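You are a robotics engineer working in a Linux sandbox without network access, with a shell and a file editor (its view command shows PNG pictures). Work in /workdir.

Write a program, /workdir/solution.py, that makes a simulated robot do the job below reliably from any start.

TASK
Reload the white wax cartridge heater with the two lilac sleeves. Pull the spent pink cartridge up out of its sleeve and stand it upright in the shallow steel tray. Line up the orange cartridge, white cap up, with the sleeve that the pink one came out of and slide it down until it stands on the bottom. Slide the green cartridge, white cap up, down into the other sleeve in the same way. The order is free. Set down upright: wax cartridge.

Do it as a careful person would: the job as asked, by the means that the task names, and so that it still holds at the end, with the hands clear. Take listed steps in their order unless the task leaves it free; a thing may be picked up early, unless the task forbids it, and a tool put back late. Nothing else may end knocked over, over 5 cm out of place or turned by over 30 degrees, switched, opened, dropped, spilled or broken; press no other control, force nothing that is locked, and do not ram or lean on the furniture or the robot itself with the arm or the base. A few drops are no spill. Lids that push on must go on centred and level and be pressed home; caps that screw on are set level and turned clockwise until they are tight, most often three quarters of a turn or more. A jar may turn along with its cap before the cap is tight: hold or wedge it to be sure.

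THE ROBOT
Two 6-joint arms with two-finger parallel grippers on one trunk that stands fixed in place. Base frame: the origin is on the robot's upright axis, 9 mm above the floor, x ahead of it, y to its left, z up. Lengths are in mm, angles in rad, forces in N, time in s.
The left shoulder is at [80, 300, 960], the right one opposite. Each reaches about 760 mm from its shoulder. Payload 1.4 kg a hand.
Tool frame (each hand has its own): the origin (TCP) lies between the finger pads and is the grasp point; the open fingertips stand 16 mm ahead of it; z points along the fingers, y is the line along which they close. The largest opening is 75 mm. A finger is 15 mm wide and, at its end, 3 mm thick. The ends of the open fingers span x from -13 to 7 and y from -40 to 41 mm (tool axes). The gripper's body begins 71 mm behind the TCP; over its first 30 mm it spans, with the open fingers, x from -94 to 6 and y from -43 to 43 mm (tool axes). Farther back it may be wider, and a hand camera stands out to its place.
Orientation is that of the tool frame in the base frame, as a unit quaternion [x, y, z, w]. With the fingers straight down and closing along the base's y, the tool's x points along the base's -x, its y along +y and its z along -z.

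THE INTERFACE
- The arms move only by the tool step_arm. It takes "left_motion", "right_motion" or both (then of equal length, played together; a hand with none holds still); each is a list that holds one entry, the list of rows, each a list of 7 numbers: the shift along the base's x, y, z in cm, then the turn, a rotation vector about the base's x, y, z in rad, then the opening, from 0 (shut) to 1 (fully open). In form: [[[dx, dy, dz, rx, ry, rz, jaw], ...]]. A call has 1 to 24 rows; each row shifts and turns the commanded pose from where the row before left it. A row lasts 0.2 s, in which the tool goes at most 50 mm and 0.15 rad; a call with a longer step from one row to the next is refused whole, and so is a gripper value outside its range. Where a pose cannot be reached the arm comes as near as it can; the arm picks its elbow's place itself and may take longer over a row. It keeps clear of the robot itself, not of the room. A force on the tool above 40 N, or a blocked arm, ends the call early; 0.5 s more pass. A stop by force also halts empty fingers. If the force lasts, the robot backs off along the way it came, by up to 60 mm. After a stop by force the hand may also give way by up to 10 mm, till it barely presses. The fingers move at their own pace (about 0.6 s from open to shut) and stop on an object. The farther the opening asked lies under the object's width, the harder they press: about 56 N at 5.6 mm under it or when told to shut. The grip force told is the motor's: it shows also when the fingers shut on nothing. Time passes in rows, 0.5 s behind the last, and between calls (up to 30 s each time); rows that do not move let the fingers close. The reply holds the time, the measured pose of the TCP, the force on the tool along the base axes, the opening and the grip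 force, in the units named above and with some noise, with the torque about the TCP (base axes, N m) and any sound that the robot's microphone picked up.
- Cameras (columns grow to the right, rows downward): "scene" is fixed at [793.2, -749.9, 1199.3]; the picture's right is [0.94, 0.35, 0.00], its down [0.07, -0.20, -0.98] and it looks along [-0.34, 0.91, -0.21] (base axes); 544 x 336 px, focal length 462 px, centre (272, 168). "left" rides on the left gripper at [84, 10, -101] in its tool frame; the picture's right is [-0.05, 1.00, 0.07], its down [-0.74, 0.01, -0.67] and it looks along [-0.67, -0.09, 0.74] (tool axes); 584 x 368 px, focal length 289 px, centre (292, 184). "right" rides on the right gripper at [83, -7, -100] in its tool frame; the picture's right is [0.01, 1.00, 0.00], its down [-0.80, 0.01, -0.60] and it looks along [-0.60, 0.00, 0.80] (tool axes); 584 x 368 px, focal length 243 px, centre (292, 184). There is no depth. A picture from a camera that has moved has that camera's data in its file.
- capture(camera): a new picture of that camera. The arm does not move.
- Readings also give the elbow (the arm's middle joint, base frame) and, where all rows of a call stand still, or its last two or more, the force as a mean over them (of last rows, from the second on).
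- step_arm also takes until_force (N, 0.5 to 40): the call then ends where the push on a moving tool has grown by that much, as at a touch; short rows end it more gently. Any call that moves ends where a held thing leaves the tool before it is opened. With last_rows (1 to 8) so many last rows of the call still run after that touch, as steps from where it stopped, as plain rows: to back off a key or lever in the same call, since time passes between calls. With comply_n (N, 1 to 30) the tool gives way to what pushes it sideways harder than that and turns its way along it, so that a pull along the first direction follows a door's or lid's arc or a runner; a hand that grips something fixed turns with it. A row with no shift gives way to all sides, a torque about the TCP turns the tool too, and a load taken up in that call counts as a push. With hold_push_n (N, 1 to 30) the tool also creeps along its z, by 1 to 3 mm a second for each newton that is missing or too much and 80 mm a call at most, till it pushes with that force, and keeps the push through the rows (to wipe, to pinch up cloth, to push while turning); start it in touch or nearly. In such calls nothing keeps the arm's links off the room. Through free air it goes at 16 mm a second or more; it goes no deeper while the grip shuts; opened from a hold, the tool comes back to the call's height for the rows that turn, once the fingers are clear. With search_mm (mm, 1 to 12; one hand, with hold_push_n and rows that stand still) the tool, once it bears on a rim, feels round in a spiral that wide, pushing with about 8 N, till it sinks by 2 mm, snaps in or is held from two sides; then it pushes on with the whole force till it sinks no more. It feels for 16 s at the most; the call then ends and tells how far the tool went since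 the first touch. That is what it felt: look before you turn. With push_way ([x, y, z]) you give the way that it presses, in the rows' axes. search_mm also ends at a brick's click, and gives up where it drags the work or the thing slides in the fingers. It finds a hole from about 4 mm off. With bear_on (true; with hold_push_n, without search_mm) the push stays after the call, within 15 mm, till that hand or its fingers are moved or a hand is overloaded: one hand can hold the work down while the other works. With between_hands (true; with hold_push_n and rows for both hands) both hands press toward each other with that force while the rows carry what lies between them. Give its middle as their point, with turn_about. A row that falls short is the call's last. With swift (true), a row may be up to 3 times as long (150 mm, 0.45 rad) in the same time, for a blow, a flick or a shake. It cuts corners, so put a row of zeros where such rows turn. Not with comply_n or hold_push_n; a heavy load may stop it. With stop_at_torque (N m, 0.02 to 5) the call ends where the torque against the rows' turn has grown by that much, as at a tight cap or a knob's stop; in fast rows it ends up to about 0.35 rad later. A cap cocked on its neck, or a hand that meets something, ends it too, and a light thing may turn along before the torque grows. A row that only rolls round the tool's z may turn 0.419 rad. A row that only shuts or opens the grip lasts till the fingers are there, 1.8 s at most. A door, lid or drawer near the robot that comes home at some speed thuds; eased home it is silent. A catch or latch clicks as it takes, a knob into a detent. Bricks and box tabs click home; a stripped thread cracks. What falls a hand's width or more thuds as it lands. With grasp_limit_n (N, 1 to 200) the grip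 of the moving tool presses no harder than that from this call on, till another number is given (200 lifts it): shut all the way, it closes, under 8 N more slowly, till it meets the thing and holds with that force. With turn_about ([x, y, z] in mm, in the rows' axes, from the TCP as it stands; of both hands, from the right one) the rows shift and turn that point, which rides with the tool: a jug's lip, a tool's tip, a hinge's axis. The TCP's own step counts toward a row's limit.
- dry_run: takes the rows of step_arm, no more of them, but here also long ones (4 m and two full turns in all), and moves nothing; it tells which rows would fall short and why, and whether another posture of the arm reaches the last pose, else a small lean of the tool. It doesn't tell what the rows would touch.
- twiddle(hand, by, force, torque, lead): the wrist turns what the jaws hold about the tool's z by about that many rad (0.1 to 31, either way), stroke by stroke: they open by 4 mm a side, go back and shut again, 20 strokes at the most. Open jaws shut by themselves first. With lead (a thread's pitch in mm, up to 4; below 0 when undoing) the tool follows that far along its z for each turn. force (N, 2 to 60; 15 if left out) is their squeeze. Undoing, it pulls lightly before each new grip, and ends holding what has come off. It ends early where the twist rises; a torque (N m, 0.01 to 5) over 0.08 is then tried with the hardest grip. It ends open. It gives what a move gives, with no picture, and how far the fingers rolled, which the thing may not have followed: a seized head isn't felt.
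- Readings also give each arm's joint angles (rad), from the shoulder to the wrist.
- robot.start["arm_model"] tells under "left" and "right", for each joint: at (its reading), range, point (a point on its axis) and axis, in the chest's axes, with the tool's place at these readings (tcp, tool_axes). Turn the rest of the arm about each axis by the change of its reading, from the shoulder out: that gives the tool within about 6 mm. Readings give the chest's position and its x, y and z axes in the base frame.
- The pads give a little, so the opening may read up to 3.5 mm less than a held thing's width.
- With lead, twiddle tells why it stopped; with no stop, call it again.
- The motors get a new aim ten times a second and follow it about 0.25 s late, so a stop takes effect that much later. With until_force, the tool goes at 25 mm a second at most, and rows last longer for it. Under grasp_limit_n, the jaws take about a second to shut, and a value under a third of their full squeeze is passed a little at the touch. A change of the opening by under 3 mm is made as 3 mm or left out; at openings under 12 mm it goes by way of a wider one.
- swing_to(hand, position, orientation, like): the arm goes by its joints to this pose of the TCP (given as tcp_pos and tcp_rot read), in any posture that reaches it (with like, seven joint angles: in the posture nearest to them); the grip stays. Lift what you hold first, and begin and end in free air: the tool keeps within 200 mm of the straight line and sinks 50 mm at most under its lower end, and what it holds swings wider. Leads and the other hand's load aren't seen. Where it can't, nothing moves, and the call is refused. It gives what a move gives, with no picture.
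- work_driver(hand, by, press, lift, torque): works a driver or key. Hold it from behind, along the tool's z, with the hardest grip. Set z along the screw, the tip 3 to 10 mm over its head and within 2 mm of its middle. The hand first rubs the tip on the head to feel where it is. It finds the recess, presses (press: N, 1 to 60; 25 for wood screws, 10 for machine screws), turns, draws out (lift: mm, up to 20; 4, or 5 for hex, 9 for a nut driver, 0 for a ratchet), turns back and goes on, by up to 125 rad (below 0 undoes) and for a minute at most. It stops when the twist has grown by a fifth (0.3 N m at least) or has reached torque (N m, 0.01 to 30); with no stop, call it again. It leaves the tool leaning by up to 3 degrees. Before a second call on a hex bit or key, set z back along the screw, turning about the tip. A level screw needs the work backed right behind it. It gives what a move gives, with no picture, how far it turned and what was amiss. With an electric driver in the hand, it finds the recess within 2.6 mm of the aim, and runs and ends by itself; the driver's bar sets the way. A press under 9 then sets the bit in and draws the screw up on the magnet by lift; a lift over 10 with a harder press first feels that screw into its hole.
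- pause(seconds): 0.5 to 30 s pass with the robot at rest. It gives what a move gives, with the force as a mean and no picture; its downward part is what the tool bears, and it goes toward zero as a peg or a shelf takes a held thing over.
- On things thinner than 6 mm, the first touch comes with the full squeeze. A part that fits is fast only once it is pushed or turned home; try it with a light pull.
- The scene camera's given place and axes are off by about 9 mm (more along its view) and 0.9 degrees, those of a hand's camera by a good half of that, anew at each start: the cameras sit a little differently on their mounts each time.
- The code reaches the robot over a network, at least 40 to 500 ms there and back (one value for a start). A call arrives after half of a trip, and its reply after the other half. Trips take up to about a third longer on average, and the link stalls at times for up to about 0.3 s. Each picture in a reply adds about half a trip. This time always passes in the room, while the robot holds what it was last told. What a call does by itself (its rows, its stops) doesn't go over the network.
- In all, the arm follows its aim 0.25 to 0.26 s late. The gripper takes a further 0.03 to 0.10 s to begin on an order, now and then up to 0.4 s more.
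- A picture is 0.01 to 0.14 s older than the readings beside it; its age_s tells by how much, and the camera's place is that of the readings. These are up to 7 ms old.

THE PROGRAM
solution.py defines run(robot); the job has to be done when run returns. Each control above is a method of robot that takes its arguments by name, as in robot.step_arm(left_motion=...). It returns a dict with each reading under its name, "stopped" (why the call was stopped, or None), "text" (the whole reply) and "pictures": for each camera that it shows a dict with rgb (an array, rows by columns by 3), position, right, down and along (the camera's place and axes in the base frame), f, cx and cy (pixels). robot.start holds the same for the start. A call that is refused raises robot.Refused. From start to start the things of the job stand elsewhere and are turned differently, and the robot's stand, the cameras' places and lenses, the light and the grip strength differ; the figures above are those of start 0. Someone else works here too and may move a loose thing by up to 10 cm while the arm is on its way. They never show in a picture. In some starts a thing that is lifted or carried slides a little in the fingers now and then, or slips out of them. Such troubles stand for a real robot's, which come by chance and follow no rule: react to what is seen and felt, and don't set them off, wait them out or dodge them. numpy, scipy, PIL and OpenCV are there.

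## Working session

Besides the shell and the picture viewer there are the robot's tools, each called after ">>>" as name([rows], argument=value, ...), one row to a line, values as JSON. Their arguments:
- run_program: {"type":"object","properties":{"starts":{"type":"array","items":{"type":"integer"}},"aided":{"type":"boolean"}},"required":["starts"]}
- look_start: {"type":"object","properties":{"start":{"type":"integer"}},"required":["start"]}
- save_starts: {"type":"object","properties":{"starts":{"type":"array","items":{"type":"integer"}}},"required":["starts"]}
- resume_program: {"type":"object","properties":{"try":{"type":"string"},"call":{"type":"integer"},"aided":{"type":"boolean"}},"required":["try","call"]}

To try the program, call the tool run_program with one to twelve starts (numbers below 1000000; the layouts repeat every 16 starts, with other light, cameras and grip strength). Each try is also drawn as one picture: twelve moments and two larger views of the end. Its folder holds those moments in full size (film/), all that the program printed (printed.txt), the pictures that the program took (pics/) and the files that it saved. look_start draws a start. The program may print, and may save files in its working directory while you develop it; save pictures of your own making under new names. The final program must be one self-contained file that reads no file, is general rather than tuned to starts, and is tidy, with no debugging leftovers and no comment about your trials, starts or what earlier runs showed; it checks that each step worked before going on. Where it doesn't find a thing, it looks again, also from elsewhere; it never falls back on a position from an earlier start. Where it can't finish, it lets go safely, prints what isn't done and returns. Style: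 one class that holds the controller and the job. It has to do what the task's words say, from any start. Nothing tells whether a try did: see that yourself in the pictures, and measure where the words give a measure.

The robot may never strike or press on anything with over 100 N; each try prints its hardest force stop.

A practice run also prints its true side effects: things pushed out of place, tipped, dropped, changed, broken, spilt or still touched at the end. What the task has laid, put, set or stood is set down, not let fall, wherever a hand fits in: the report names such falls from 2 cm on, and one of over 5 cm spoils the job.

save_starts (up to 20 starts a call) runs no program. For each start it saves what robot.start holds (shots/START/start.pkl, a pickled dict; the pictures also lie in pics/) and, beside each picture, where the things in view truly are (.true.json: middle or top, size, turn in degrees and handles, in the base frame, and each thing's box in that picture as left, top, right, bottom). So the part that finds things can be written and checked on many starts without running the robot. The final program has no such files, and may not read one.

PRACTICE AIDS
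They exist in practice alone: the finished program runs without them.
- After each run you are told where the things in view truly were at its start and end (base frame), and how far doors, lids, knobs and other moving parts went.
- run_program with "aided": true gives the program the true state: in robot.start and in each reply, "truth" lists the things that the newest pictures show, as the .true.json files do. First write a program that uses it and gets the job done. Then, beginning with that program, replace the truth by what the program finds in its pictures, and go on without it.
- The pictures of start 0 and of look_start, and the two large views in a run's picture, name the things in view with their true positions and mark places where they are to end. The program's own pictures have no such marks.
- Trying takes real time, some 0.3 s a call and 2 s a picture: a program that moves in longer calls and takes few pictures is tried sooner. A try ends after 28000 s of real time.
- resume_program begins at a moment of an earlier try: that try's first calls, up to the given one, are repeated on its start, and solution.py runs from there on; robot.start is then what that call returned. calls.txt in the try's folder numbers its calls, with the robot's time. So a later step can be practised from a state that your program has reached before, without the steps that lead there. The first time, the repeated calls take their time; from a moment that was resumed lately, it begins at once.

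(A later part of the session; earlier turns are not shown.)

```bash
cd /workdir/dev && wc -l p*.py && cat p1_geometry.py
```

```text
  308 p1_geometry.py
  253 p2_vision.py
  304 p3_estimate.py
  124 p4_motion.py
  248 p5_job.py
 1237 total
"""Reload the two-sleeve wax cartridge heater.

The arms' readings are some degrees off, so the work is steered by sight. One Kalman filter holds
the errors of arms and cameras and the poses of the things. Each picture feeds it with the
directions of the room's straight lines and with the things' outlines, fitted to its edges.
A cartridge that no single grasp can take to its goal is stood on a bare spot and taken anew.

Poses are 4 x 4 matrices, lengths mm, angles rad. The world frame lies on the robot's upright axis
at the height of the counter top, with its axes along the room's walls.
"""
import itertools
from types import SimpleNamespace as Record

import cv2
import numpy as np
from numpy.linalg import inv, norm
from scipy.spatial.distance import cdist
from scipy.spatial.transform import Rotation

DEG = np.pi / 180
X, Y, Z = np.eye(3)
HANDS = ("left", "right")
OTHER = {"left": "right", "right": "left"}
SIDE = {"left": 1, "right": -1}

# The arm. Its joints are: swing, shoulder, elbow, wrist pitch, wrist yaw, roll.
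ARM_ROOT = np.array([60.0, 300.0, 960.0])
SHOULDER_OFFSET, UPPER_ARM, FOREARM, WRIST_LINK, ELBOW_KINK = 20.0, 264.0, 252.25, 74.0, 0.2402
WRIST_IN_TOOL = np.array([-44.0, 0.0, -166.3])
JOINT_LOW = np.array([-1.6, -1.2, ELBOW_KINK + 0.3, -1.52, -1.42, -2.04])
JOINT_HIGH = np.array([1.6, 2.0, 2.8, 1.52, 1.42, 2.04])
JOINT_MIDDLE = np.array([0.0, 0.3, 1.5, 0.4, 0.0, 0.0])
JOINT_DRAG = np.array([0.17, 0.42, 0.42, 0.38, 0.22, 0.22]) * DEG  # lag behind the aim by friction
TRUNK = np.array([[-150.0, -380.0, 0.0], [130.0, 380.0, 920.0]])
MOST_ROWS = 24
FULL_OPENING = 75.0
FINGER_OUTLINE = np.array([[-39.3, 37.5, -33.0], [-6.5, 37.5, 14.5], [6.6, 40.0, 12.4],
                           [9.3, 43.1, -16.5], [11.7, 52.4, -44.9]])
FINGER_HULL = np.array([[7, 0, 16], [7, 3, 14], [-7, 0, 16], [9, 6, -16], [12, 16, -45],
                        [12, 24, -66], [-88, 0, -70], [-50, 30, -66]], float)
# Balls (x, y, z, radius) that cover a finger (y from its pad) and the gripper's body.
FINGER_BALLS = np.array([[0, 0, 9, 8], [-3, -1, -8, 10], [-7, -1, -28, 16], [-10, 2, -52, 22],
                         [-42, 2, -50, 22], [-74, 0, -68, 21]], float)
GRIPPER_BALLS = np.array([[x, y, -85, 29] for x in (-20, -68) for y in (-22, 22)]
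                         + [[-44, 0, -125, 36], [-44, 0, -166, 42]], float)

# The things. Each has its origin under its middle; the heater's lies between the sleeves.
CARTRIDGES = ("pink", "green", "orange")
HOST = {"pink": "tray", "green": "heater", "orange": "heater"}
THICK, WIDE, TALL = 23.0, 50.0, 133.5
SLEEVE_Y, SLEEVE_FLOOR, SLEEVE_RIM = 36.0, 58.0, 132.0
TRAY_FLOOR, TRAY_INSIDE = 3.0, np.array([83.0, 43.0])
CARTRIDGE_BALLS = np.array([[0, y, z, 14] for y in (-15, 0, 15) for z in (11, 38, 65, 92, 120)], float)
GRASP_HEIGHT = 97.0
GRIP_FORCE = 40.0
STANDOFF = 75.0

# Poses of the left hand (x, y, z, heading and pitch in degrees); the right hand's are mirrored.
RISEN, ASIDE = (300, 300, 200, 0, 78), (300, 380, 290, 0, 55)
LOOKOUTS = ((345, 210, 275, -5, 55), (420, 150, 250, -8, 55), (410, 330, 260, 8, 55),
            (440, 280, 270, -35, 55), (400, 130, 260, 10, 45))

# The part of the counter that is searched and mapped, and the height allowed for unknown things.
AREA_LOW, AREA_HIGH, CELL = np.array([360.0, -700.0]), np.array([900.0, 700.0]), 5.0
CLUTTER_HEIGHT = 165.0


class Setback(Exception):
    """A step did not work as planned."""


# ---------------------------------------------------------------- poses

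def unit(v):
    return v / (norm(v, axis=-1, keepdims=True) + 1e-12)


def dot(a, b):
    return (a * b).sum(-1)


def ramp(value, low, high):
    return np.clip((value - low) / (high - low), 0, 1)


def frame(x, y, z, origin):
    """Pose(s) from three axes and an origin."""
    top = np.stack(np.broadcast_arrays(x, y, z, origin), -1)
    return np.concatenate([top, np.broadcast_to([0, 0, 0, 1.0], top.shape[:-2] + (1, 4))], -2)


def pose(at=(0, 0, 0), turn=(0, 0, 0)):
    """Pose(s) from a position and a rotation vector."""
    turn = np.array(turn, float)
    axes = Rotation.from_rotvec(turn.reshape(-1, 3)).as_matrix().reshape(turn.shape + (3,))
    return frame(axes[..., 0], axes[..., 1], axes[..., 2], np.asarray(at, float))


def nudged(poses, step):
    """Pose(s) shifted by step[:3] and turned in place by step[3:6]."""
    out = pose(turn=step[..., 3:6]) @ poses
    out[..., :3, 3] = poses[..., :3, 3] + step[..., :3]
    return out


def gap(start, end):
    """The step that nudges start to end."""
    turn = end[..., :3, :3] @ np.swapaxes(start[..., :3, :3], -1, -2)
    vector = Rotation.from_matrix(turn.reshape(-1, 3, 3)).as_rotvec().reshape(turn.shape[:-1])
    return np.concatenate([end[..., :3, 3] - start[..., :3, 3], vector], -1)


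def near(place, goal, slack):
    """Whether a pose is at its goal, within slack times what the joints can hit."""
    miss = gap(place, goal) / slack
    return norm(miss[:2]) < 1.2 and abs(miss[2]) < 3.5 and norm(miss[3:]) < 0.9 * DEG


def raised(poses, height):
    return pose(height * Z) @ poses


def carry(poses, points):
    """Points (n x 3) given in the pose's frame, in the frame of its parent."""
    return points @ np.swapaxes(poses[..., :3, :3], -1, -2) + poses[..., None, :3, 3]


def carry_balls(poses, balls):
    points = carry(poses, balls[..., :3])
    return np.concatenate([points, np.broadcast_to(balls[..., 3:], points[..., :1].shape)], -1)


def pointing(at, heading, pitch):
    """Tool pose with level jaws whose fingers point toward heading and down by pitch."""
    return (pose(at, np.multiply.outer(heading, Z))
            @ pose(turn=np.multiply.outer(np.add(pitch, np.pi / 2), Y)))


def lookout(hand, x, y, z, heading, pitch):
    return pointing((x, SIDE[hand] * y, z), SIDE[hand] * heading * DEG, pitch * DEG)


def tilt(poses):
    return np.arccos(np.clip(poses[..., 2, 2], -1, 1))


def box_distance(points, low, high):
    """Distance of points from a box, below zero inside it."""
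    beyond = np.maximum(low - points, points - high)
    return norm(np.maximum(beyond, 0), axis=-1) + np.minimum(beyond.max(-1), 0)


def box_hides(points, eye, low, high):
    """Whether a box lies between each point and the eye."""
    ray = eye - points + 1e-9
    first, second = (low - points) / ray, (high - points) / ray
    enter, leave = np.minimum(first, second).max(-1), np.maximum(first, second).min(-1)
    return (enter < leave) & (leave > 0) & (enter < 1)


# ---------------------------------------------------------------- the arm

def forward(hand, joints):
    """The tool's pose in the base frame, and the places of shoulder, elbow, wrist and its motor."""
    swing, shoulder, elbow, pitch, yaw, roll = np.moveaxis(joints[..., None], -2, 0)
    out = np.cos(swing) * X + np.sin(swing) * Y
    across = np.cross(Z, out)
    upper, fore, link = (np.sin(lean) * out + np.cos(lean) * Z for lean in
                         (shoulder, shoulder + elbow - ELBOW_KINK, shoulder + elbow + pitch))
    at_shoulder = ARM_ROOT * [1, SIDE[hand], 1] + SHOULDER_OFFSET * out
    at_elbow = at_shoulder + UPPER_ARM * upper
    at_wrist = at_elbow + FOREARM * fore
    centre = at_wrist + WRIST_LINK * link
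    under = np.cross(across, link)
    z = np.cos(yaw) * link + np.sin(yaw) * across
    x = np.cos(roll) * under + np.sin(roll) * np.cross(z, under)
    tool = frame(x, np.cross(z, x), z, centre - WRIST_IN_TOOL[0] * x - WRIST_IN_TOOL[2] * z)
    return tool, (at_shoulder, at_elbow, at_wrist, centre - 52 * under)


def backward(hand, tool):
    """Joint angles for tool pose(s) in the base frame; the elbow is straight where out of reach."""
    x, z = tool[..., :3, 0], tool[..., :3, 2]
    centre = carry(tool, WRIST_IN_TOOL[None])[..., 0, :] - ARM_ROOT * [1, SIDE[hand], 1]
    out = unit(centre * [1, 1, 0])
    across = np.cross(Z, out)
    link = unit(z - dot(z, across)[..., None] * across)
    span = centre - SHOULDER_OFFSET * out - WRIST_LINK * link
    cosine = (dot(span, span) - UPPER_ARM ** 2 - FOREARM ** 2) / (2 * UPPER_ARM * FOREARM)
    bend = np.arccos(np.clip(cosine, -1, 1))
    shoulder = (np.arctan2(dot(span, out), span[..., 2])
                - np.arctan2(FOREARM * np.sin(bend), UPPER_ARM + FOREARM * np.cos(bend)))
    under = np.cross(across, link)
    return np.stack([np.arctan2(out[..., 1], out[..., 0]), shoulder, bend + ELBOW_KINK,
                     np.arctan2(dot(link, out), link[..., 2]) % (2 * np.pi) - shoulder - bend - ELBOW_KINK,
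                     np.arcsin(np.clip(dot(z, across), -1, 1)),
                     np.arctan2(dot(np.cross(under, x), z), dot(under, x))], -1)


def joint_room(joints):
    """How far the joints are from the nearest of their limits, below zero beyond them."""
    return np.minimum(joints - JOINT_LOW, JOINT_HIGH - joints).min(-1)


def along(stops, shares):
    """Joint angles at the given shares of the way through a list of stops."""
    stops = np.asarray(stops)
    way = np.r_[0, np.cumsum(norm(np.diff(stops, axis=0) * [2, 2, 2, 1, 1, 1], axis=1) + 1e-9)]
    return np.stack([np.interp(shares * way[-1], way, joint) for joint in stops.T], -1)


def eased(rows):
    """Shares of a way, row by row, that start and end gently."""
    return (1 - np.cos(np.linspace(0, np.pi, rows + 1)[1:])) / 2


# A grasp is the tool's pose in the cartridge's frame: across its width or across its thickness.
GRASPS = np.array([pointing(GRASP_HEIGHT * Z, heading * DEG, pitch * DEG)
                   for heading in (0, 90) for pitch in (6, 10, 14, 19, 25, 32, 40, 50)])


def grip_width(grasps):
    return np.where(abs(grasps[..., 1, 1]) > 0.7, WIDE, THICK)


def open_width(grasps):
    return np.where(abs(grasps[..., 1, 1]) > 0.7, WIDE + 16, THICK + 30)


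# ---------------------------------------------------------------- shapes

def box_edges(low, high, rounding, crease, tinted, without=()):
    """The edges of a rounded box; without names the level ones to omit (-1 lower, 1 upper)."""
    middle, half = np.add(high, low) / 2, np.subtract(high, low) / 2
    radius, axes = np.broadcast_to(rounding, 3), np.eye(3)
    for k, i, j in ((0, 1, 2), (1, 0, 2), (2, 0, 1)):
        reach = (half[k] - max(radius[i], radius[j], 1)) * axes[k]
        for si, sj in itertools.product((-1, 1), repeat=2):
            if reach[k] > 1 and not (j == 2 and sj in without):
                first, second = si * axes[i], sj * axes[j]
                core = middle + (half - radius[k]) * (first + second)
                yield core - reach, core + reach, first, second, radius[k], crease, tinted


def ring_edges(middle, half_x, half_y, corner, weight, tinted, on_walls=False):
    """A level rectangle drawn on a top face (colour inside) or round the walls (colour below)."""
    half = np.array([half_x, half_y, 0])
    for out in (X, Y, -X, -Y):
        way = np.cross(out, Z) if on_walls else np.cross(Z, out)
        core, reach, face = middle + out * half, way * (half - corner), out if on_walls else Z
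        yield core - reach, core + reach, face, face, 0, weight, tinted


def wall_spots(middle, half_x, half_y, on_x_walls, on_y_walls):
    """Spots (place, normal) on the walls of a box, from their (sideways, height) coordinates."""
    for sign in (-1, 1):
        yield from ((middle + np.array([sign * half_x, s, z]), sign * X) for s, z in on_x_walls)
        yield from ((middle + np.array([s, sign * half_y, z]), sign * Y) for s, z in on_y_walls)


def shape(edges, spots=(), boxes=(), plain_spots=(), roughness=0.3):
    """A thing's model: edges, spots with and without its colour, and boxes (low, high, rounding)."""
    fields = ("start", "end", "first", "second", "radius", "crease", "tinted")
    spots, plain_spots = list(spots), list(plain_spots)
    both = np.array(spots + plain_spots, float).reshape(-1, 2, 3)
    return Record(**{name: np.array(column, float) for name, column in zip(fields, zip(*edges))},
                  spots=both[:, 0], normals=both[:, 1], plain=np.arange(len(both)) >= len(spots), roughness=roughness,
                  boxes=[(np.array(low, float), np.array(high, float), r) for low, high, r in boxes])


def cartridge_shape():
    edges = [*box_edges((-11.2, -24.8, 0.4), (11.2, 24.8, 112), 5, 0, True, (1,)),
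             *ring_edges(112 * Z, 11.4, 24.9, 3, 1, True, on_walls=True),
             *box_edges((-11.4, -24.9, 112), (11.4, 24.9, 124), 1, 0.6, False, (-1,)),
             *box_edges((-5.4, -20, 120), (5.4, 20, TALL), (0.5, 5.4, 0.5), 0, False, (-1,))]
    spots = wall_spots(0, THICK / 2, WIDE / 2, list(itertools.product((-14, 0, 14), (9, 16, 97, 104))),
                       [(0, z) for z in range(12, 105, 13)])
    cap = wall_spots(0, THICK / 2, WIDE / 2, list(itertools.product((-14, 0, 14), (116, 120))),
                     list(itertools.product((-4, 4), (116, 120))))
    return shape(edges, spots, [((-THICK / 2, -WIDE / 2, 0), (THICK / 2, WIDE / 2, 112), 6),
                                ((-THICK / 2, -WIDE / 2, 112), (THICK / 2, WIDE / 2, 124), 1.5),
                                ((-5.5, -20, 120), (5.5, 20, TALL), 6)], cap)


def heater_shape():
    base = (-67.8, -77.9, 4.2), (36.8, 77.9, SLEEVE_FLOOR), 11
    switch = (-98, 36, 8), (-68, 64, 48), 30
    edges, boxes = list(box_edges(*base, 0, True)), [base, switch]
    spots = list(wall_spots(-15.5 * X, 52.5, 78, [(-55, 35), (-30, 40), (20, 22)], [(-25, 32), (25, 32)]))
    spots += [((-42, y, SLEEVE_FLOOR), Z) for y in (-50, -17, 17, 50)]
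    for y in (-SLEEVE_Y, SLEEVE_Y):
        boxes.append(((-20.1, y - 34, SLEEVE_FLOOR), (20.1, y + 34, SLEEVE_RIM), 1))
        edges += [*box_edges(*boxes[-1], 0.6, True, (-1,)),
                  *ring_edges(np.array([0, y, SLEEVE_RIM]), 17.6, 29, 4, 0.3, False)]
        spots += wall_spots(y * Y, 20.2, 34.2, list(itertools.product((-18, 18), (78, 115))),
                            [(0, 78), (0, 115)])
    return shape(edges, spots, boxes)


def tray_shape():
    edges = list(ring_edges(19.4 * Z, 90.6, 50.5, 14, 1, True))
    spots = [((x, y, 19), Z) for x in (-72, -45, 45, 72) for y in (-34, 0, 34)]
    return shape(edges, spots, [((-90, -50, 0), (90, 50, 20), 12)], roughness=1.2)


def fingers_shape():
    return shape([(*(FINGER_OUTLINE[i:i + 2] * [1, side, 1]), X, X, 0, 1, False)
                  for side in (-1, 1) for i in (0, 2, 3)], roughness=0.15)
```

```bash
cd /workdir/dev && cat p2_vision.py
```

```text
# ---------------------------------------------------------------- pictures

def camera_pose(picture):
    left, _, right = np.linalg.svd(np.stack([picture[k] for k in ("right", "down", "along")], 1))
    return frame(*(left @ right).T, np.asarray(picture["position"], float))


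def new_view(camera, picture):
    """A picture made ready for measuring: logarithms make it independent of the exposure."""
    rgb = np.ascontiguousarray(picture["rgb"], np.uint8)
    log = np.log(rgb.astype(np.float32) + 12)
    mix = np.array([[0.3, 1.2, 0.4], [0.5, -1.2, 0.4], [0.2, 0, -0.8]], np.float32)
    return Record(camera=camera, rgb=rgb, size=np.array(rgb.shape[1::-1]), told_focal=picture["f"],
                  centre=np.array([picture["cx"], picture["cy"]]) - 0.5, tints={}, ridges=None,
                  signal=cv2.GaussianBlur(log @ mix, (0, 0), 0.6), seen=set(),
                  chroma=cv2.GaussianBlur(log[..., :2] - log[..., 1:], (0, 0), 0.8))


def unmasked(view):
    """A copy of a view in which the robot hides nothing."""
    return Record(**{**vars(view), "robot_depth": np.full(view.rgb.shape[:2], 1e4, np.float32)})


def colour_maps(chroma, wood):
    """How well each pixel fits each colour of the job; the counter's wood tells of the colour cast."""
    white = 0.5 * wood + 0.01
    red, yellow = np.moveaxis((chroma - white).astype(np.float32), -1, 0)
    redder, yellower = np.moveaxis((chroma - wood).astype(np.float32), -1, 0)
    woody = (chroma - white) @ (wood - white) / max(dot(wood - white, wood - white), 0.04)
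    return {"orange": ramp(redder + 0.6 * yellower, 0.05, 0.16) * ramp(redder, 0, 0.08) * ramp(yellower, -0.14, -0.04),
            "green": ramp(yellow - red, 0.25, 0.4) * ramp(-red, 0.08, 0.2) * ramp(yellow, 0, 0.1),
            "pink": ramp(red - 0.6 * yellow, 0.16, 0.26) * ramp(red, 0.1, 0.18) * ramp(yellow, 0.2, 0.1),
            "pale": ramp(woody, 0.75, 0.5) * ramp(abs(red), 0.24, 0.16) * ramp(yellow, 0.26, 0.18),
            "wood": ramp(np.hypot(redder + 0.02, 0.8 * yellower + 0.02), 0.16, 0.1) * ramp(woody, 0.45, 0.65)}


def project(view, points):
    """Pixels of points given in the camera's frame."""
    return points[..., :2] / np.maximum(points[..., 2:], 1) * view.focal + view.centre


def read(image, pixels, *channel):
    column = np.clip(np.rint(pixels[..., 0]), 0, image.shape[1] - 1).astype(int)
    row = np.clip(np.rint(pixels[..., 1]), 0, image.shape[0] - 1).astype(int)
    return image[(row, column, *channel)]


def in_sight(view, points):
    """Whether points in the camera's frame lie in the picture and not behind the robot."""
    pixels = project(view, points)
    return ((pixels > 3).all(-1) & (pixels < view.size - 4).all(-1) & (points[..., 2] > 25)
            & (points[..., 2] < read(view.robot_depth, pixels)))


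def unhidden(view, points, solids):
    """Like in_sight, and behind none of the solids (pose in the camera's frame, shape) either."""
    free = in_sight(view, points)
    for place, model in solids:
        back = inv(place)
        local = carry(back, points)
        for low, high, rounding in model.boxes:
            inset = 0.3 * rounding + 0.2
            free &= ~box_hides(local, back[:3, 3], low + inset, high - inset)
    return free


def room_lines(view):
    """Straight lines off the robot: the normals of their planes through the lens, and lengths."""
    grey = cv2.cvtColor(view.rgb, cv2.COLOR_RGB2GRAY)
    found = cv2.createLineSegmentDetector().detect(
        cv2.convertScaleAbs(grey, alpha=140 / max(np.percentile(grey, 70), 1)))[0]
    ends = np.zeros((0, 2, 2)) if found is None else found.reshape(-1, 2, 2).astype(float)
    length = norm(ends[:, 1] - ends[:, 0], axis=1)
    keep = (length > 14) & (read(cv2.erode(view.robot_depth, np.ones((15, 15))), ends.mean(1)) > 5000)
    rays = np.concatenate([(ends - view.centre) / view.focal, np.ones((len(ends), 2, 1))], 2)[keep]
    return unit(np.cross(rays[:, 0], rays[:, 1])), length[keep]


def square_up(normals, length, axes, slack):
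    """Turn a camera's axes till the lines run along the room: axes, information, support."""
    for width in np.geomspace(max(slack, 0.8 * DEG), 0.45 * DEG, 10):
        turned = normals @ axes.T
        way = np.eye(3)[abs(turned).argmin(1)]
        miss, slope = dot(turned, way), np.cross(turned, way)
        weight = length * np.exp(-0.5 * miss ** 2 / (width ** 2 + (0.3 / length) ** 2))
        information = slope.T @ (slope * weight[:, None]) + np.eye(3)
        axes = Rotation.from_rotvec(-inv(information) @ slope.T @ (weight * miss)).as_matrix() @ axes
    return axes, information / 0.045 ** 2, weight.sum()


def edge_weights(model, eye):
    """Which edges are on the silhouette seen from eye(s), and how well each edge should show."""
    toward = eye[..., None, :] - (model.start + model.end) / 2
    first, second = (dot(toward, face) > model.radius for face in (model.first, model.second))
    return first ^ second, (first ^ second) + model.crease * (first & second)


def spread(counts):
    """For so many evenly spaced samples on each edge: their edge and their share of its length."""
    edge = np.repeat(np.arange(len(counts)), counts)
    return edge, ((np.arange(len(edge)) - (np.cumsum(counts) - counts)[edge] + 0.5) / counts[edge])[:, None]


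def outline(view, model, place, solids):
    """Visible samples of a model's edges, with their outward normals in the picture."""
    eye = inv(place)[:3, 3]
    silhouette, weight = edge_weights(model, eye)
    way, bisector = unit(model.end - model.start), unit(model.first + model.second)
    grazing = unit(np.cross(way, eye - model.start))
    grazing *= np.sign(dot(grazing, bisector))[:, None]
    bulge = np.where(silhouette[:, None], grazing, bisector) * model.radius[:, None]
    outward = np.where(silhouette[:, None], grazing, np.cross(way, bisector))
    length = view.focal * norm(np.cross(unit(eye - model.start), unit(eye - model.end)), axis=1)
    edge, share = spread(np.clip(np.rint(length / 7), 0, 14).astype(int) * (weight > 0))
    points = carry(place, (model.start + bulge)[edge] + share * (model.end - model.start)[edge])
    free = unhidden(view, points, [*solids, (place, model)])
    points, edge = points[free], edge[free]
    pixels = project(view, points)
    normal = unit(project(view, points + way[edge] @ place[:3, :3].T) - pixels)[:, ::-1] * [-1, 1]
    normal[dot(normal, project(view, points + outward[edge] @ place[:3, :3].T) - pixels) < 0] *= -1
    return Record(points=points, pixels=pixels, normal=normal, weight=weight[edge], edge=edge,
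                  tinted=model.tinted[edge])


def colour_step(inside, outside):
    """How far an edge with these shares of a thing's colour on its sides can be the thing's rim."""
    return 0.15 + 0.85 * inside * (1 - 0.5 * outside)


def edges_near(view, samples, tint, reach):
    """The five strongest edges along each sample's normal: their offsets and strengths."""
    steps = np.arange(-reach - 1, reach + 1.1, 0.5)
    line = samples.pixels[:, None] + samples.normal[:, None] * steps[:, None]
    sideways = (samples.normal[:, ::-1] * [-1, 1])[:, None]
    profile = np.mean([cv2.remap(view.signal, (line + k * sideways).astype(np.float32), None, cv2.INTER_LINEAR,
                                 borderMode=cv2.BORDER_REPLICATE) for k in range(-3, 4)], 0)
    slope = norm(profile[:, 2:] - profile[:, :-2], axis=2)
    before, here, after = slope[:, :-2], slope[:, 1:-1], slope[:, 2:]
    strength = ((here > before) & (here >= after)) * here ** 2 / (here ** 2 + 0.025 ** 2)
    strength *= here / (cv2.dilate(here, np.ones((1, 11))) + 1e-9)
    if tint is not None:
        step = 2.2 * samples.normal[:, None]
        fits = colour_step(read(tint, line[:, 2:-2] - step), read(tint, line[:, 2:-2] + step))
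        strength *= np.where(samples.tinted[:, None], fits, 0.7)
    offset = steps[2:-2] + 0.25 * np.clip((before - after) / np.minimum(before - 2 * here + after, -1e-9), -1, 1)
    best = np.argsort(-strength, 1)[:, :5]
    return np.take_along_axis(offset, best, 1), np.take_along_axis(strength, best, 1)


def fit_outline(view, model, tint, place, prior, solids, rng):
    """Fit a model, expected at place in the camera's frame, to the picture's edges.

    The unknowns are a nudge of that place and the focal length's relative error; prior is their
    covariance. Returns None if too little of the thing is in view.
    """
    step, scatter, stiffness = np.zeros(7), prior, inv(prior)
    lens = Record(**vars(view))
    for tries, widths in ((160, (3, 2, 1.4, 1)), (60, (2, 1.4, 1)), (1, (1, 0.8, 0.7)), (1, (0.7, 0.7))):
        here, lens.focal = nudged(place, step), view.focal * (1 + step[6])
        samples = outline(lens, model, here, solids)
        if samples.weight.sum() < 9:
            return None
        points, normal, depth = samples.points, samples.normal, samples.points[:, 2:]
        shift = np.c_[normal, -dot(normal, points[:, :2] / depth)] * lens.focal / depth
        slope = np.c_[shift, np.cross(points - here[:3, 3], shift), dot(samples.pixels - view.centre, normal)]
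        reach = np.clip(3 * np.sqrt(dot(slope @ scatter, slope).max()) + 3, 4, 50) if tries > 1 else 4
        offset, strength = edges_near(lens, samples, tint, int(reach))
        # The samples of one edge share most of their error, so together they count as about two.
        shared = 0.35 ** 2 + (model.roughness * lens.focal / depth[:, 0]) ** 2
        trust = samples.weight / (0.1 + shared * np.bincount(samples.edge)[samples.edge] / 2)
        moves = rng.standard_normal((tries, 7)) @ np.linalg.cholesky(scatter).T
        moves *= np.linspace(0, 1.6, tries)[:, None] ** 0.5
        for width in (*widths, None):
            votes = strength * np.exp(-0.5 * ((offset - (moves @ slope.T)[..., None]) / (width or widths[-1])) ** 2)
            support = votes.sum(2)
            if width:
                weighted = slope.T * (trust * support / (support + 0.1))[:, None]
                information = weighted @ slope
                pull = weighted @ (dot(votes, offset) / (support + 1e-12))[..., None]
                moves = np.linalg.solve(information + stiffness, pull - (stiffness @ step)[:, None])[..., 0]
        surprise = dot((step + moves) @ stiffness, step + moves)
        best = np.argmax(np.log1p(support / 0.1) @ samples.weight - 1.5 * surprise)
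        step, scatter = step + moves[best], scatter / 3
    spots = carry(here, model.spots)
    shown = (dot(model.normals @ here[:3, :3].T, unit(spots)) < -0.25) & unhidden(lens, spots, [*solids, (here, model)])
    colour = abs(read(tint, project(lens, spots)) - model.plain)[shown].mean() if shown.any() else 0.5
    match = np.average(support[best] / (support[best] + 0.1), weights=samples.weight)
    return Record(step=step, covariance=inv(information[best] + stiffness), match=match, colour=colour,
                  count=samples.weight.sum(), surprise=surprise[best])


def ridge_maps(view):
    """For eight directions, how much of an edge with that normal lies near each pixel."""
    if view.ridges is None:
        smooth = cv2.GaussianBlur(view.signal, (0, 0), 0.7)
        dx, dy = (cv2.Sobel(smooth, cv2.CV_32F, *order, scale=1 / 8) for order in ((1, 0), (0, 1)))
        power = [((dx * float(np.cos(a)) + dy * float(np.sin(a))) ** 2).sum(2) for a in np.arange(8) * np.pi / 8]
        view.ridges = np.stack([cv2.GaussianBlur(power[k] / (power[k] + 5 * power[k - 4] + 0.025 ** 2), (0, 0), 1)
                                for k in range(8)], 2)
    return view.ridges


def colour_scores(view, model, tint, places):
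    """For many places in the camera's frame, the share of the model's spots that have its colour."""
    spots = carry(places, model.spots)
    facing = (dot(model.normals @ np.swapaxes(places[:, :3, :3], 1, 2), spots) < 0) & ~model.plain
    shown = facing & in_sight(view, spots)
    return dot(read(tint, project(view, spots)), shown) / np.maximum(shown.sum(1), 0.6 * facing.sum(1) + 1e-9)


def outline_scores(view, model, tint, places):
    """For many places in the camera's frame, roughly how well the model's outline shows there."""
    run = model.end - model.start
    edge, share = spread(np.ceil(norm(run, axis=1) / 16).astype(int))
    bisector = unit(model.first + model.second)
    local = (model.start + bisector * model.radius[:, None])[edge] + share * run[edge]
    outward = np.where(model.radius[:, None] > 0, bisector, np.cross(unit(run), bisector))
    points = carry(places, local)
    pixels = project(view, points)
    way = project(view, carry(places, local + unit(run)[edge])) - pixels
    normal = unit(way)[..., ::-1] * [-1, 1]
    normal *= np.sign(dot(normal, project(view, carry(places, local + outward[edge])) - pixels))[..., None]
    direction = np.rint(np.arctan2(normal[..., 1], normal[..., 0]) * 8 / np.pi).astype(int) % 8
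    fits = colour_step(read(tint, pixels - 2.5 * normal), read(tint, pixels + 3 * normal))
    value = read(ridge_maps(view), pixels, direction) * np.where(model.tinted[edge], fits, 0.7)
    weight = edge_weights(model, inv(places)[:, :3, 3])[1][:, edge] * norm(way, axis=-1)
    return dot(np.where(in_sight(view, points), value, 0.15), weight) / (weight.sum(1) + 1e-9)


def likely_poses(view, model, tint, poses, rng, count=4):
    """Of many poses on the counter, the few distinct ones that fit the picture best, refined."""
    back = inv(view.pose)
    colour = np.concatenate([colour_scores(view, model, tint, back @ part)
                             for part in np.array_split(poses, len(poses) // 8000 + 1)])
    order = np.argsort(-colour)[:3000]
    poses = poses[order[colour[order] > 0.3]]
    if not len(poses):
        return []
    for jitter in (4, 2, 1, 0):
        score = (outline_scores(view, model, tint, back @ poses)
                 * (0.3 + colour_scores(view, model, tint, back @ poses)))
        poses = poses[np.argsort(-score)]
        best = []
        while len(poses) and len(best) < (3 * count if jitter else count):
            best.append(poses[0])
            alike = abs(np.einsum("nij,ij->nj", poses[:, :3, :3], poses[0, :3, :3])).min(1) > np.cos(20 * DEG)
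            poses = poses[~alike | (norm(poses[:, :3, 3] - poses[0, :3, 3], axis=1) > 20)]
        steps = rng.standard_normal((len(best), 50, 6)) * jitter * np.array([1, 1, 0, 0, 0, 1.5 * DEG])
        steps[:, 0] = 0
        poses = nudged(np.array(best)[:, None], steps).reshape(-1, 4, 4)
    return best
```

```bash
cd /workdir/dev && cat p3_estimate.py
```

```text
class Reloader:
    """Sees, plans and moves; run() does the job."""

    def __init__(self, robot):
        self.robot = robot
        self.rng = np.random.default_rng(0)
        self.state, self.covariance, self.slots = np.zeros(0), np.zeros((0, 0)), {}
        self.joints, self.opening = {}, {}
        self.note(robot.start)
        self.jaw = dict.fromkeys(HANDS, FULL_OPENING)
        self.drag = {hand: np.zeros(6) for hand in HANDS}
        self.engaged, self.spent_side = None, 0
        self.views, self.blank, self.wood = {}, {}, {}
        self.mount = {name: camera_pose(picture) for name, picture in robot.start["pictures"].items()}

        self.reset("stand", np.diag([3 * DEG, 20]) ** 2)
        for camera in (*HANDS, "scene"):
            self.reset((camera, "mount"), self.loose(9, 1) if camera == "scene" else self.loose(5, 0.6))
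            self.reset((camera, "focal"), np.array([[0.008 ** 2]]))
        for hand in HANDS:
            self.mount[hand] = inv(forward(hand, self.joints[hand])[0]) @ self.mount[hand]
            self.reset((hand, "offset"), np.diag(np.array([0.4, 0.4, 0.7, 2.2, 1.5, 2.5]) * DEG) ** 2)
            self.reset((hand, "gain"), np.diag(np.array([0.3, 0.4, 0.3, 0.4, 0.5, 0.4]) * DEG) ** 2)
            self.reset((hand, "tool"), self.loose(3, 0.3))
            self.reset((hand, "play"), self.loose(1.5, 0.3))

        models = {"heater": heater_shape(), "tray": tray_shape(), **dict.fromkeys(CARTRIDGES, cartridge_shape())}
        self.things = {name: Record(model=model, tint=name if name in CARTRIDGES else "pale", pose=None, hand=None)
                       for name, model in models.items()}
        axes = [np.arange(low, high, CELL) for low, high in zip(AREA_LOW, AREA_HIGH)]
        self.cells = np.stack([*np.meshgrid(*axes), np.zeros((len(axes[1]), len(axes[0])))], -1)
        self.bare, self.covered = np.zeros((2, *self.cells.shape[:2]), bool)
        self.clutter_distance = np.full(self.bare.shape, np.inf)
        self.counter_edge = AREA_LOW[0]

    # ------------------------------------------------------------ the filter

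    @staticmethod
    def loose(mm, degrees):
        """The covariance of a pose that is unsure by so much, alike or axis by axis."""
        return np.diag(np.r_[np.broadcast_to(mm, 3), np.broadcast_to(degrees, 3) * DEG] ** 2)

    def reset(self, key, covariance):
        """Begin a part of the state anew, at zero and independent of all else."""
        if key not in self.slots:
            self.slots[key] = slice(len(self.state), len(self.state) + len(covariance))
            self.state = np.pad(self.state, (0, len(covariance)))
            self.covariance = np.pad(self.covariance, (0, len(covariance)))
        self.fade(key, 0, covariance)

    def fade(self, key, keep, noise):
        """Keep only a share of a part of the state, and grow less sure of it."""
        slot = self.slots[key]
        self.state[slot] *= keep
        self.covariance[slot] *= keep
        self.covariance[:, slot] *= keep
        self.covariance[slot, slot] += noise

    def linearise(self, pose_of):
        """A pose that depends on the state, and its derivative by the state."""
        poses = pose_of(self.state + 1e-6 * np.eye(len(self.state) + 1, len(self.state), -1))
        return poses[0], gap(poses[0], poses[1:]).T / 1e-6

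    def absorb(self, slope, prior, step, posterior):
        """Update the state, given that slope @ state, unsure by prior, proved to be off by step."""
        gain = self.covariance @ slope.T @ inv(prior)
        self.state = self.state + gain @ step
        self.covariance = self.covariance - gain @ (prior - posterior) @ gain.T
        self.covariance = (self.covariance + self.covariance.T) / 2

    def part(self, key, state=None):
        return (self.state if state is None else state)[..., self.slots[key]]

    def stand(self, state=None):
        """The base frame in the world; the search for the counter begins a hand under the shoulders."""
        stand = self.part("stand", state)
        return pose((stand[..., 1:] + 100 - ARM_ROOT[2]) * Z, stand[..., :1] * Z)

    def true_joints(self, hand, joints, state=None):
        return joints + self.part((hand, "offset"), state) + self.part((hand, "gain"), state) * (joints - JOINT_MIDDLE)

    def tool_error(self, hand, state=None):
        return nudged(np.eye(4), self.part((hand, "tool"), state) + self.part((hand, "play"), state))

    def tool(self, hand, joints=None, state=None):
        """Where the tool truly is when the joints read as given (or as they read now)."""
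        joints = self.true_joints(hand, self.joints[hand] if joints is None else joints, state)
        return self.stand(state) @ forward(hand, joints)[0] @ self.tool_error(hand, state)

    def joints_for(self, hand, tool):
        """What the joints have to read for the tool to be truly at the pose(s)."""
        true = backward(hand, inv(self.stand()) @ tool @ inv(self.tool_error(hand)))
        return 2 * true - self.true_joints(hand, true)

    def lens(self, camera, state=None):
        """A camera's pose on its hand, or in the base frame."""
        return nudged(self.mount[camera], self.part((camera, "mount"), state))

    def camera(self, camera, state=None):
        return (self.stand(state) if camera == "scene" else self.tool(camera, None, state)) @ self.lens(camera, state)

    def where(self, name, state=None):
        thing = self.things[name]
        place = nudged(thing.pose, self.part(name, state))
        return self.tool(thing.hand, None, state) @ place if thing.hand else place

    def known(self):
        return [name for name, thing in self.things.items() if thing.pose is not None]

    def expect(self, name, place, covariance, hand=None):
        """Take a thing to be at a place in the world, or in a hand's frame."""
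        self.things[name].pose, self.things[name].hand = place, hand
        self.reset(name, covariance)

    # ------------------------------------------------------------ seeing

    def aim(self, view):
        """Give a view its camera's best known pose and focal length."""
        view.pose = self.camera(view.camera)
        view.focal = view.told_focal * (1 + self.part((view.camera, "focal"))[0])

    def mask_robot(self, view):
        """Note for each pixel from which depth on the robot hides the room."""
        self.aim(view)
        view.robot_depth = np.full(view.rgb.shape[:2], 1e4, np.float32)
        balls = np.concatenate([self.balls(hand, self.joints[hand]) for hand in HANDS if hand != view.camera])
        balls[:, :3] = carry(inv(view.pose), balls[:, :3])
        ring = np.array([[np.cos(a), np.sin(a)] for a in np.arange(12) * np.pi / 6])
        for *centre, radius in sorted(balls[balls[:, 2] > balls[:, 3] + 5], key=lambda ball: -ball[2]):
            across = unit(np.cross(centre, Y))
            rim = centre + radius * ring @ [across, unit(np.cross(centre, across))]
            cv2.fillConvexPoly(view.robot_depth, project(view, rim).astype(np.int32), centre[2] - radius)
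        if view.camera in HANDS:
            finger = FINGER_HULL + Y * self.opening[view.camera] / 2
            palm = np.array(list(itertools.product((-70, 8), (-46, 46), (-68, -110))), float)
            own = np.zeros(view.rgb.shape[:2], np.uint8)
            for hull in (finger, finger * [1, -1, 1], palm):
                pixels = project(view, carry(inv(self.lens(view.camera)), hull))
                cv2.fillConvexPoly(own, cv2.convexHull(pixels.astype(np.int32)), 1)
            view.robot_depth[cv2.dilate(own, np.ones((7, 7))) > 0] = 0
            rimmed = cv2.dilate(own, np.ones((25, 25)), borderType=cv2.BORDER_CONSTANT, borderValue=1)
            self.blank.setdefault(view.camera, Record(**{**vars(view), "robot_depth": 1e4 * (1 - rimmed)}))

    def level(self, view):
        """Correct the camera's turn by the room's straight lines."""
        place, slope = self.linearise(lambda state: self.camera(view.camera, state))
        prior = slope[3:] @ self.covariance @ slope[3:].T + (0.15 * DEG) ** 2 * np.eye(3)
        normals, length = room_lines(view)
        axes, information, _ = square_up(normals, length, place[:3, :3], 1.3 * np.sqrt(np.trace(prior)))
        miss = Rotation.from_matrix(axes @ place[:3, :3].T).as_rotvec()
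        if miss @ inv(prior + inv(information)) @ miss < 30:
            posterior = inv(inv(prior) + information)
            self.absorb(slope[3:], prior, posterior @ information @ miss, posterior)

    def fit(self, view, model, tint, pose_of, solids=()):
        """Fit a model whose pose in the world is pose_of(state); the state is left as it is."""
        self.aim(view)
        place, slope = self.linearise(lambda state: inv(self.camera(view.camera, state)) @ pose_of(state))
        slope = np.r_[slope, np.eye(len(self.state))[self.slots[view.camera, "focal"]]]
        prior = slope @ self.covariance @ slope.T + np.diag([model.roughness] * 3 + [0.2 * DEG] * 3 + [0.002]) ** 2
        fit = fit_outline(view, model, tint, place, prior, solids, self.rng)
        if fit:
            fit.update = slope, prior, fit.step, fit.covariance
            fit.good = fit.match > 0.55 and fit.match + 0.3 * fit.colour > 0.78 and fit.surprise < 30
        return fit

    def fit_thing(self, view, name):
        back, thing = inv(self.camera(view.camera)), self.things[name]
        solids = [(back @ self.where(other), self.things[other].model) for other in self.known() if other != name]
        if thing.hand == view.camera:
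            view = unmasked(view)
        return self.fit(view, thing.model, view.tints[thing.tint], lambda state: self.where(name, state), solids)

    def track(self, view, name):
        """Measure a thing in a view, if it shows about where it is expected."""
        fit = self.fit_thing(view, name)
        if fit and fit.good:
            self.absorb(*fit.update)
            view.seen.add(name)

    def look(self, *cameras):
        """Take pictures and measure all known things in them; returns the names of those seen."""
        for name in self.known():
            if not self.things[name].hand:
                self.fade(name, 1, self.loose((0.3, 0.3, 0.02), (0.01, 0.01, 0.2)))
        for camera in cameras:
            view = self.views[camera] = new_view(camera, self.robot.capture(camera=camera)["pictures"][camera])
            self.mask_robot(view)
            self.level(view)
            if camera not in self.wood:
                self.aim(view)
                middle = self.cells[(abs(self.cells[..., :2] - (AREA_LOW + AREA_HIGH) / 2) < (130, 450)).all(-1)]
                points = carry(inv(view.pose), middle)
                self.wood[camera] = np.percentile(read(view.chroma, project(view, points[in_sight(view, points)])), 80, 0)
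            view.tints = colour_maps(view.chroma, self.wood[camera])
            for name in self.held(camera):
                self.find_in_fingers(view, name)
            fits = {name: self.fit_thing(view, name) for name in self.known() if name not in self.held(camera)}
            for _, name in sorted((-fit.match, name) for name, fit in fits.items() if fit):
                self.track(view, name)
        return set().union(*(self.views[camera].seen for camera in cameras))

    def calibrate(self):
        """From the first pictures: how the room is turned, and how each camera sits on its hand."""
        view = new_view("scene", self.robot.start["pictures"]["scene"])
        self.mask_robot(view)
        normals, length = room_lines(view)
        axes = max((square_up(normals, length, (pose(turn=angle * DEG * Z) @ view.pose)[:3, :3], 3 * DEG)
                    for angle in range(-20, 21, 4)), key=lambda result: result[2])[0]
        self.part("stand")[0] = Rotation.from_matrix(axes @ view.pose[:3, :3].T).as_rotvec()[2]
        for hand in HANDS:
            self.measure_fingers(new_view(hand, self.robot.start["pictures"][hand]))

    def measure_fingers(self, view):
        fit = self.fit(unmasked(view), fingers_shape(), None, lambda state: self.tool(view.camera, None, state))
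        if fit and fit.good:
            self.absorb(*fit.update)

    def resting_poses(self, name, lying):
        """All the ways in which a thing might rest in the area, on a grid."""
        stances, turn, step = [np.eye(4)], np.arange(0, 180, 15), 2
        if name == "heater":
            turn = np.arange(-40, 41, 8)
        elif lying:
            stances = [pose(THICK / 2 * Z, np.pi / 2 * Y) @ pose(-TALL / 2 * Z),
                       pose(WIDE / 2 * Z, np.pi / 2 * X) @ pose(-TALL / 2 * Z)]
            turn = np.arange(0, 360, 15)
        turned = pose(turn=np.outer(turn * DEG, Z))[:, None] @ np.array(stances)
        return (pose(self.cells[::step, ::step].reshape(-1, 1, 1, 3)) @ turned).reshape(-1, 4, 4)

    def choose(self, name, options, views, hand=None):
        """Put a thing at that option (pose, covariance) which the views bear out best, if any."""
        thing, best = self.things[name], Record(score=0.6, option=None)
        self.reset(name, self.loose(1, 1)) if name not in self.slots else None
        before = self.state.copy(), self.covariance.copy(), thing.pose, thing.hand
        for option in options:
            self.expect(name, *option, hand)
            merits = [(np.sqrt(fit.count) * (fit.match + 0.3 * fit.colour - 0.75) - 0.02 * fit.surprise, view)
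                      for view in views if (fit := self.fit_thing(view, name))]
            score = sum(merit for merit, _ in merits)
            if score > best.score:
                best = Record(score=score, option=option, merits=merits)
        self.state, self.covariance, thing.pose, thing.hand = before
        if best.option:
            self.expect(name, *best.option, hand)
            for _, view in sorted(best.merits, key=lambda pair: -pair[0]):
                self.track(view, name)
        return best.option is not None

    def find(self, name, lying=False):
        """Search the newest pictures for a thing, wherever it may be."""
        thing, views = self.things[name], list(self.views.values())
        thing.pose = None
        grid, options = self.resting_poses(name, lying), []
        for view in views:
            self.aim(view)
            unsure = self.loose((10, 10, 5), (5, 5, 8)) if lying else self.loose((12, 12, 0.1), (0.1, 0.1, 7))
            options += [(raised(place, self.floor_under(name, place)), unsure)
                        for place in likely_poses(view, thing.model, view.tints[thing.tint], grid, self.rng)]
        if name in CARTRIDGES:
            options += [(self.sleeve(side), self.loose((1.5, 1.5, 1), (1, 1, 2))) for side in (-1, 1)]
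        return self.choose(name, options, views)

    def find_in_fingers(self, view, name):
        """Measure how a cartridge sits between the pads, along which it may have slid and turned."""
        place = self.in_hand(name)
        across = place[:3, abs(place[1, :2]).argmax()]
        place = pose(turn=np.cross(across, Y) * np.sign(across[1])) @ place
        place[1, 3] = 0
        unsure = self.loose((3, 0.6, 3), (0.5, 3, 0.5))
        lever = np.eye(6)
        lever[:3, 3:] = np.cross(place[:3, 3], np.eye(3))
        self.choose(name, [(place @ pose(slid * Z), lever @ unsure @ lever.T) for slid in range(-42, 15, 7)],
                    [view], view.camera)

    def floor_under(self, name, place):
        """The height on which a thing rests there: the tray's floor or the counter."""
        if name not in CARTRIDGES or "tray" not in self.known():
            return 0.0
        return TRAY_FLOOR * (abs((inv(self.where("tray")) @ place)[:2, 3]) < TRAY_INSIDE).all()

    def sleeve(self, side):
        """The pose of a cartridge that stands in the left (1) or right (-1) sleeve."""
        return self.where("heater") @ pose((0, side * SLEEVE_Y, SLEEVE_FLOOR))

    def map_counter(self):
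        """Mark where the hands' newest pictures show bare wood, and where something unknown."""
        for view in (self.views[hand] for hand in HANDS if hand in self.views):
            self.aim(view)
            back = inv(view.pose)
            points = carry(back, self.cells.reshape(-1, 3))
            shown = unhidden(view, points, [(back @ self.where(name), self.things[name].model) for name in self.known()])
            wood = read(view.tints["wood"], project(view, points)) > 0.5
            self.bare |= (shown & wood).reshape(self.bare.shape)
            self.covered |= (shown & ~wood).reshape(self.bare.shape)
        middle = abs(self.cells[:, 0, 1]) < 400
        wooden = self.bare[middle].sum(0) > 0.6 * (self.bare | self.covered)[middle].sum(0)
        ahead = self.cells[0, :, 0]
        self.counter_edge = ahead[~wooden & (ahead < self.where("heater")[0, 3] - 60)].max(initial=AREA_LOW[0])
        unknown = (self.covered & ~self.bare & (ahead > self.counter_edge + 20)).astype(np.uint8)
        bulky = cv2.morphologyEx(unknown, cv2.MORPH_OPEN, np.ones((5, 5)))
        self.clutter_distance = CELL * cv2.distanceTransform(1 - bulky, cv2.DIST_L2, 3)
```

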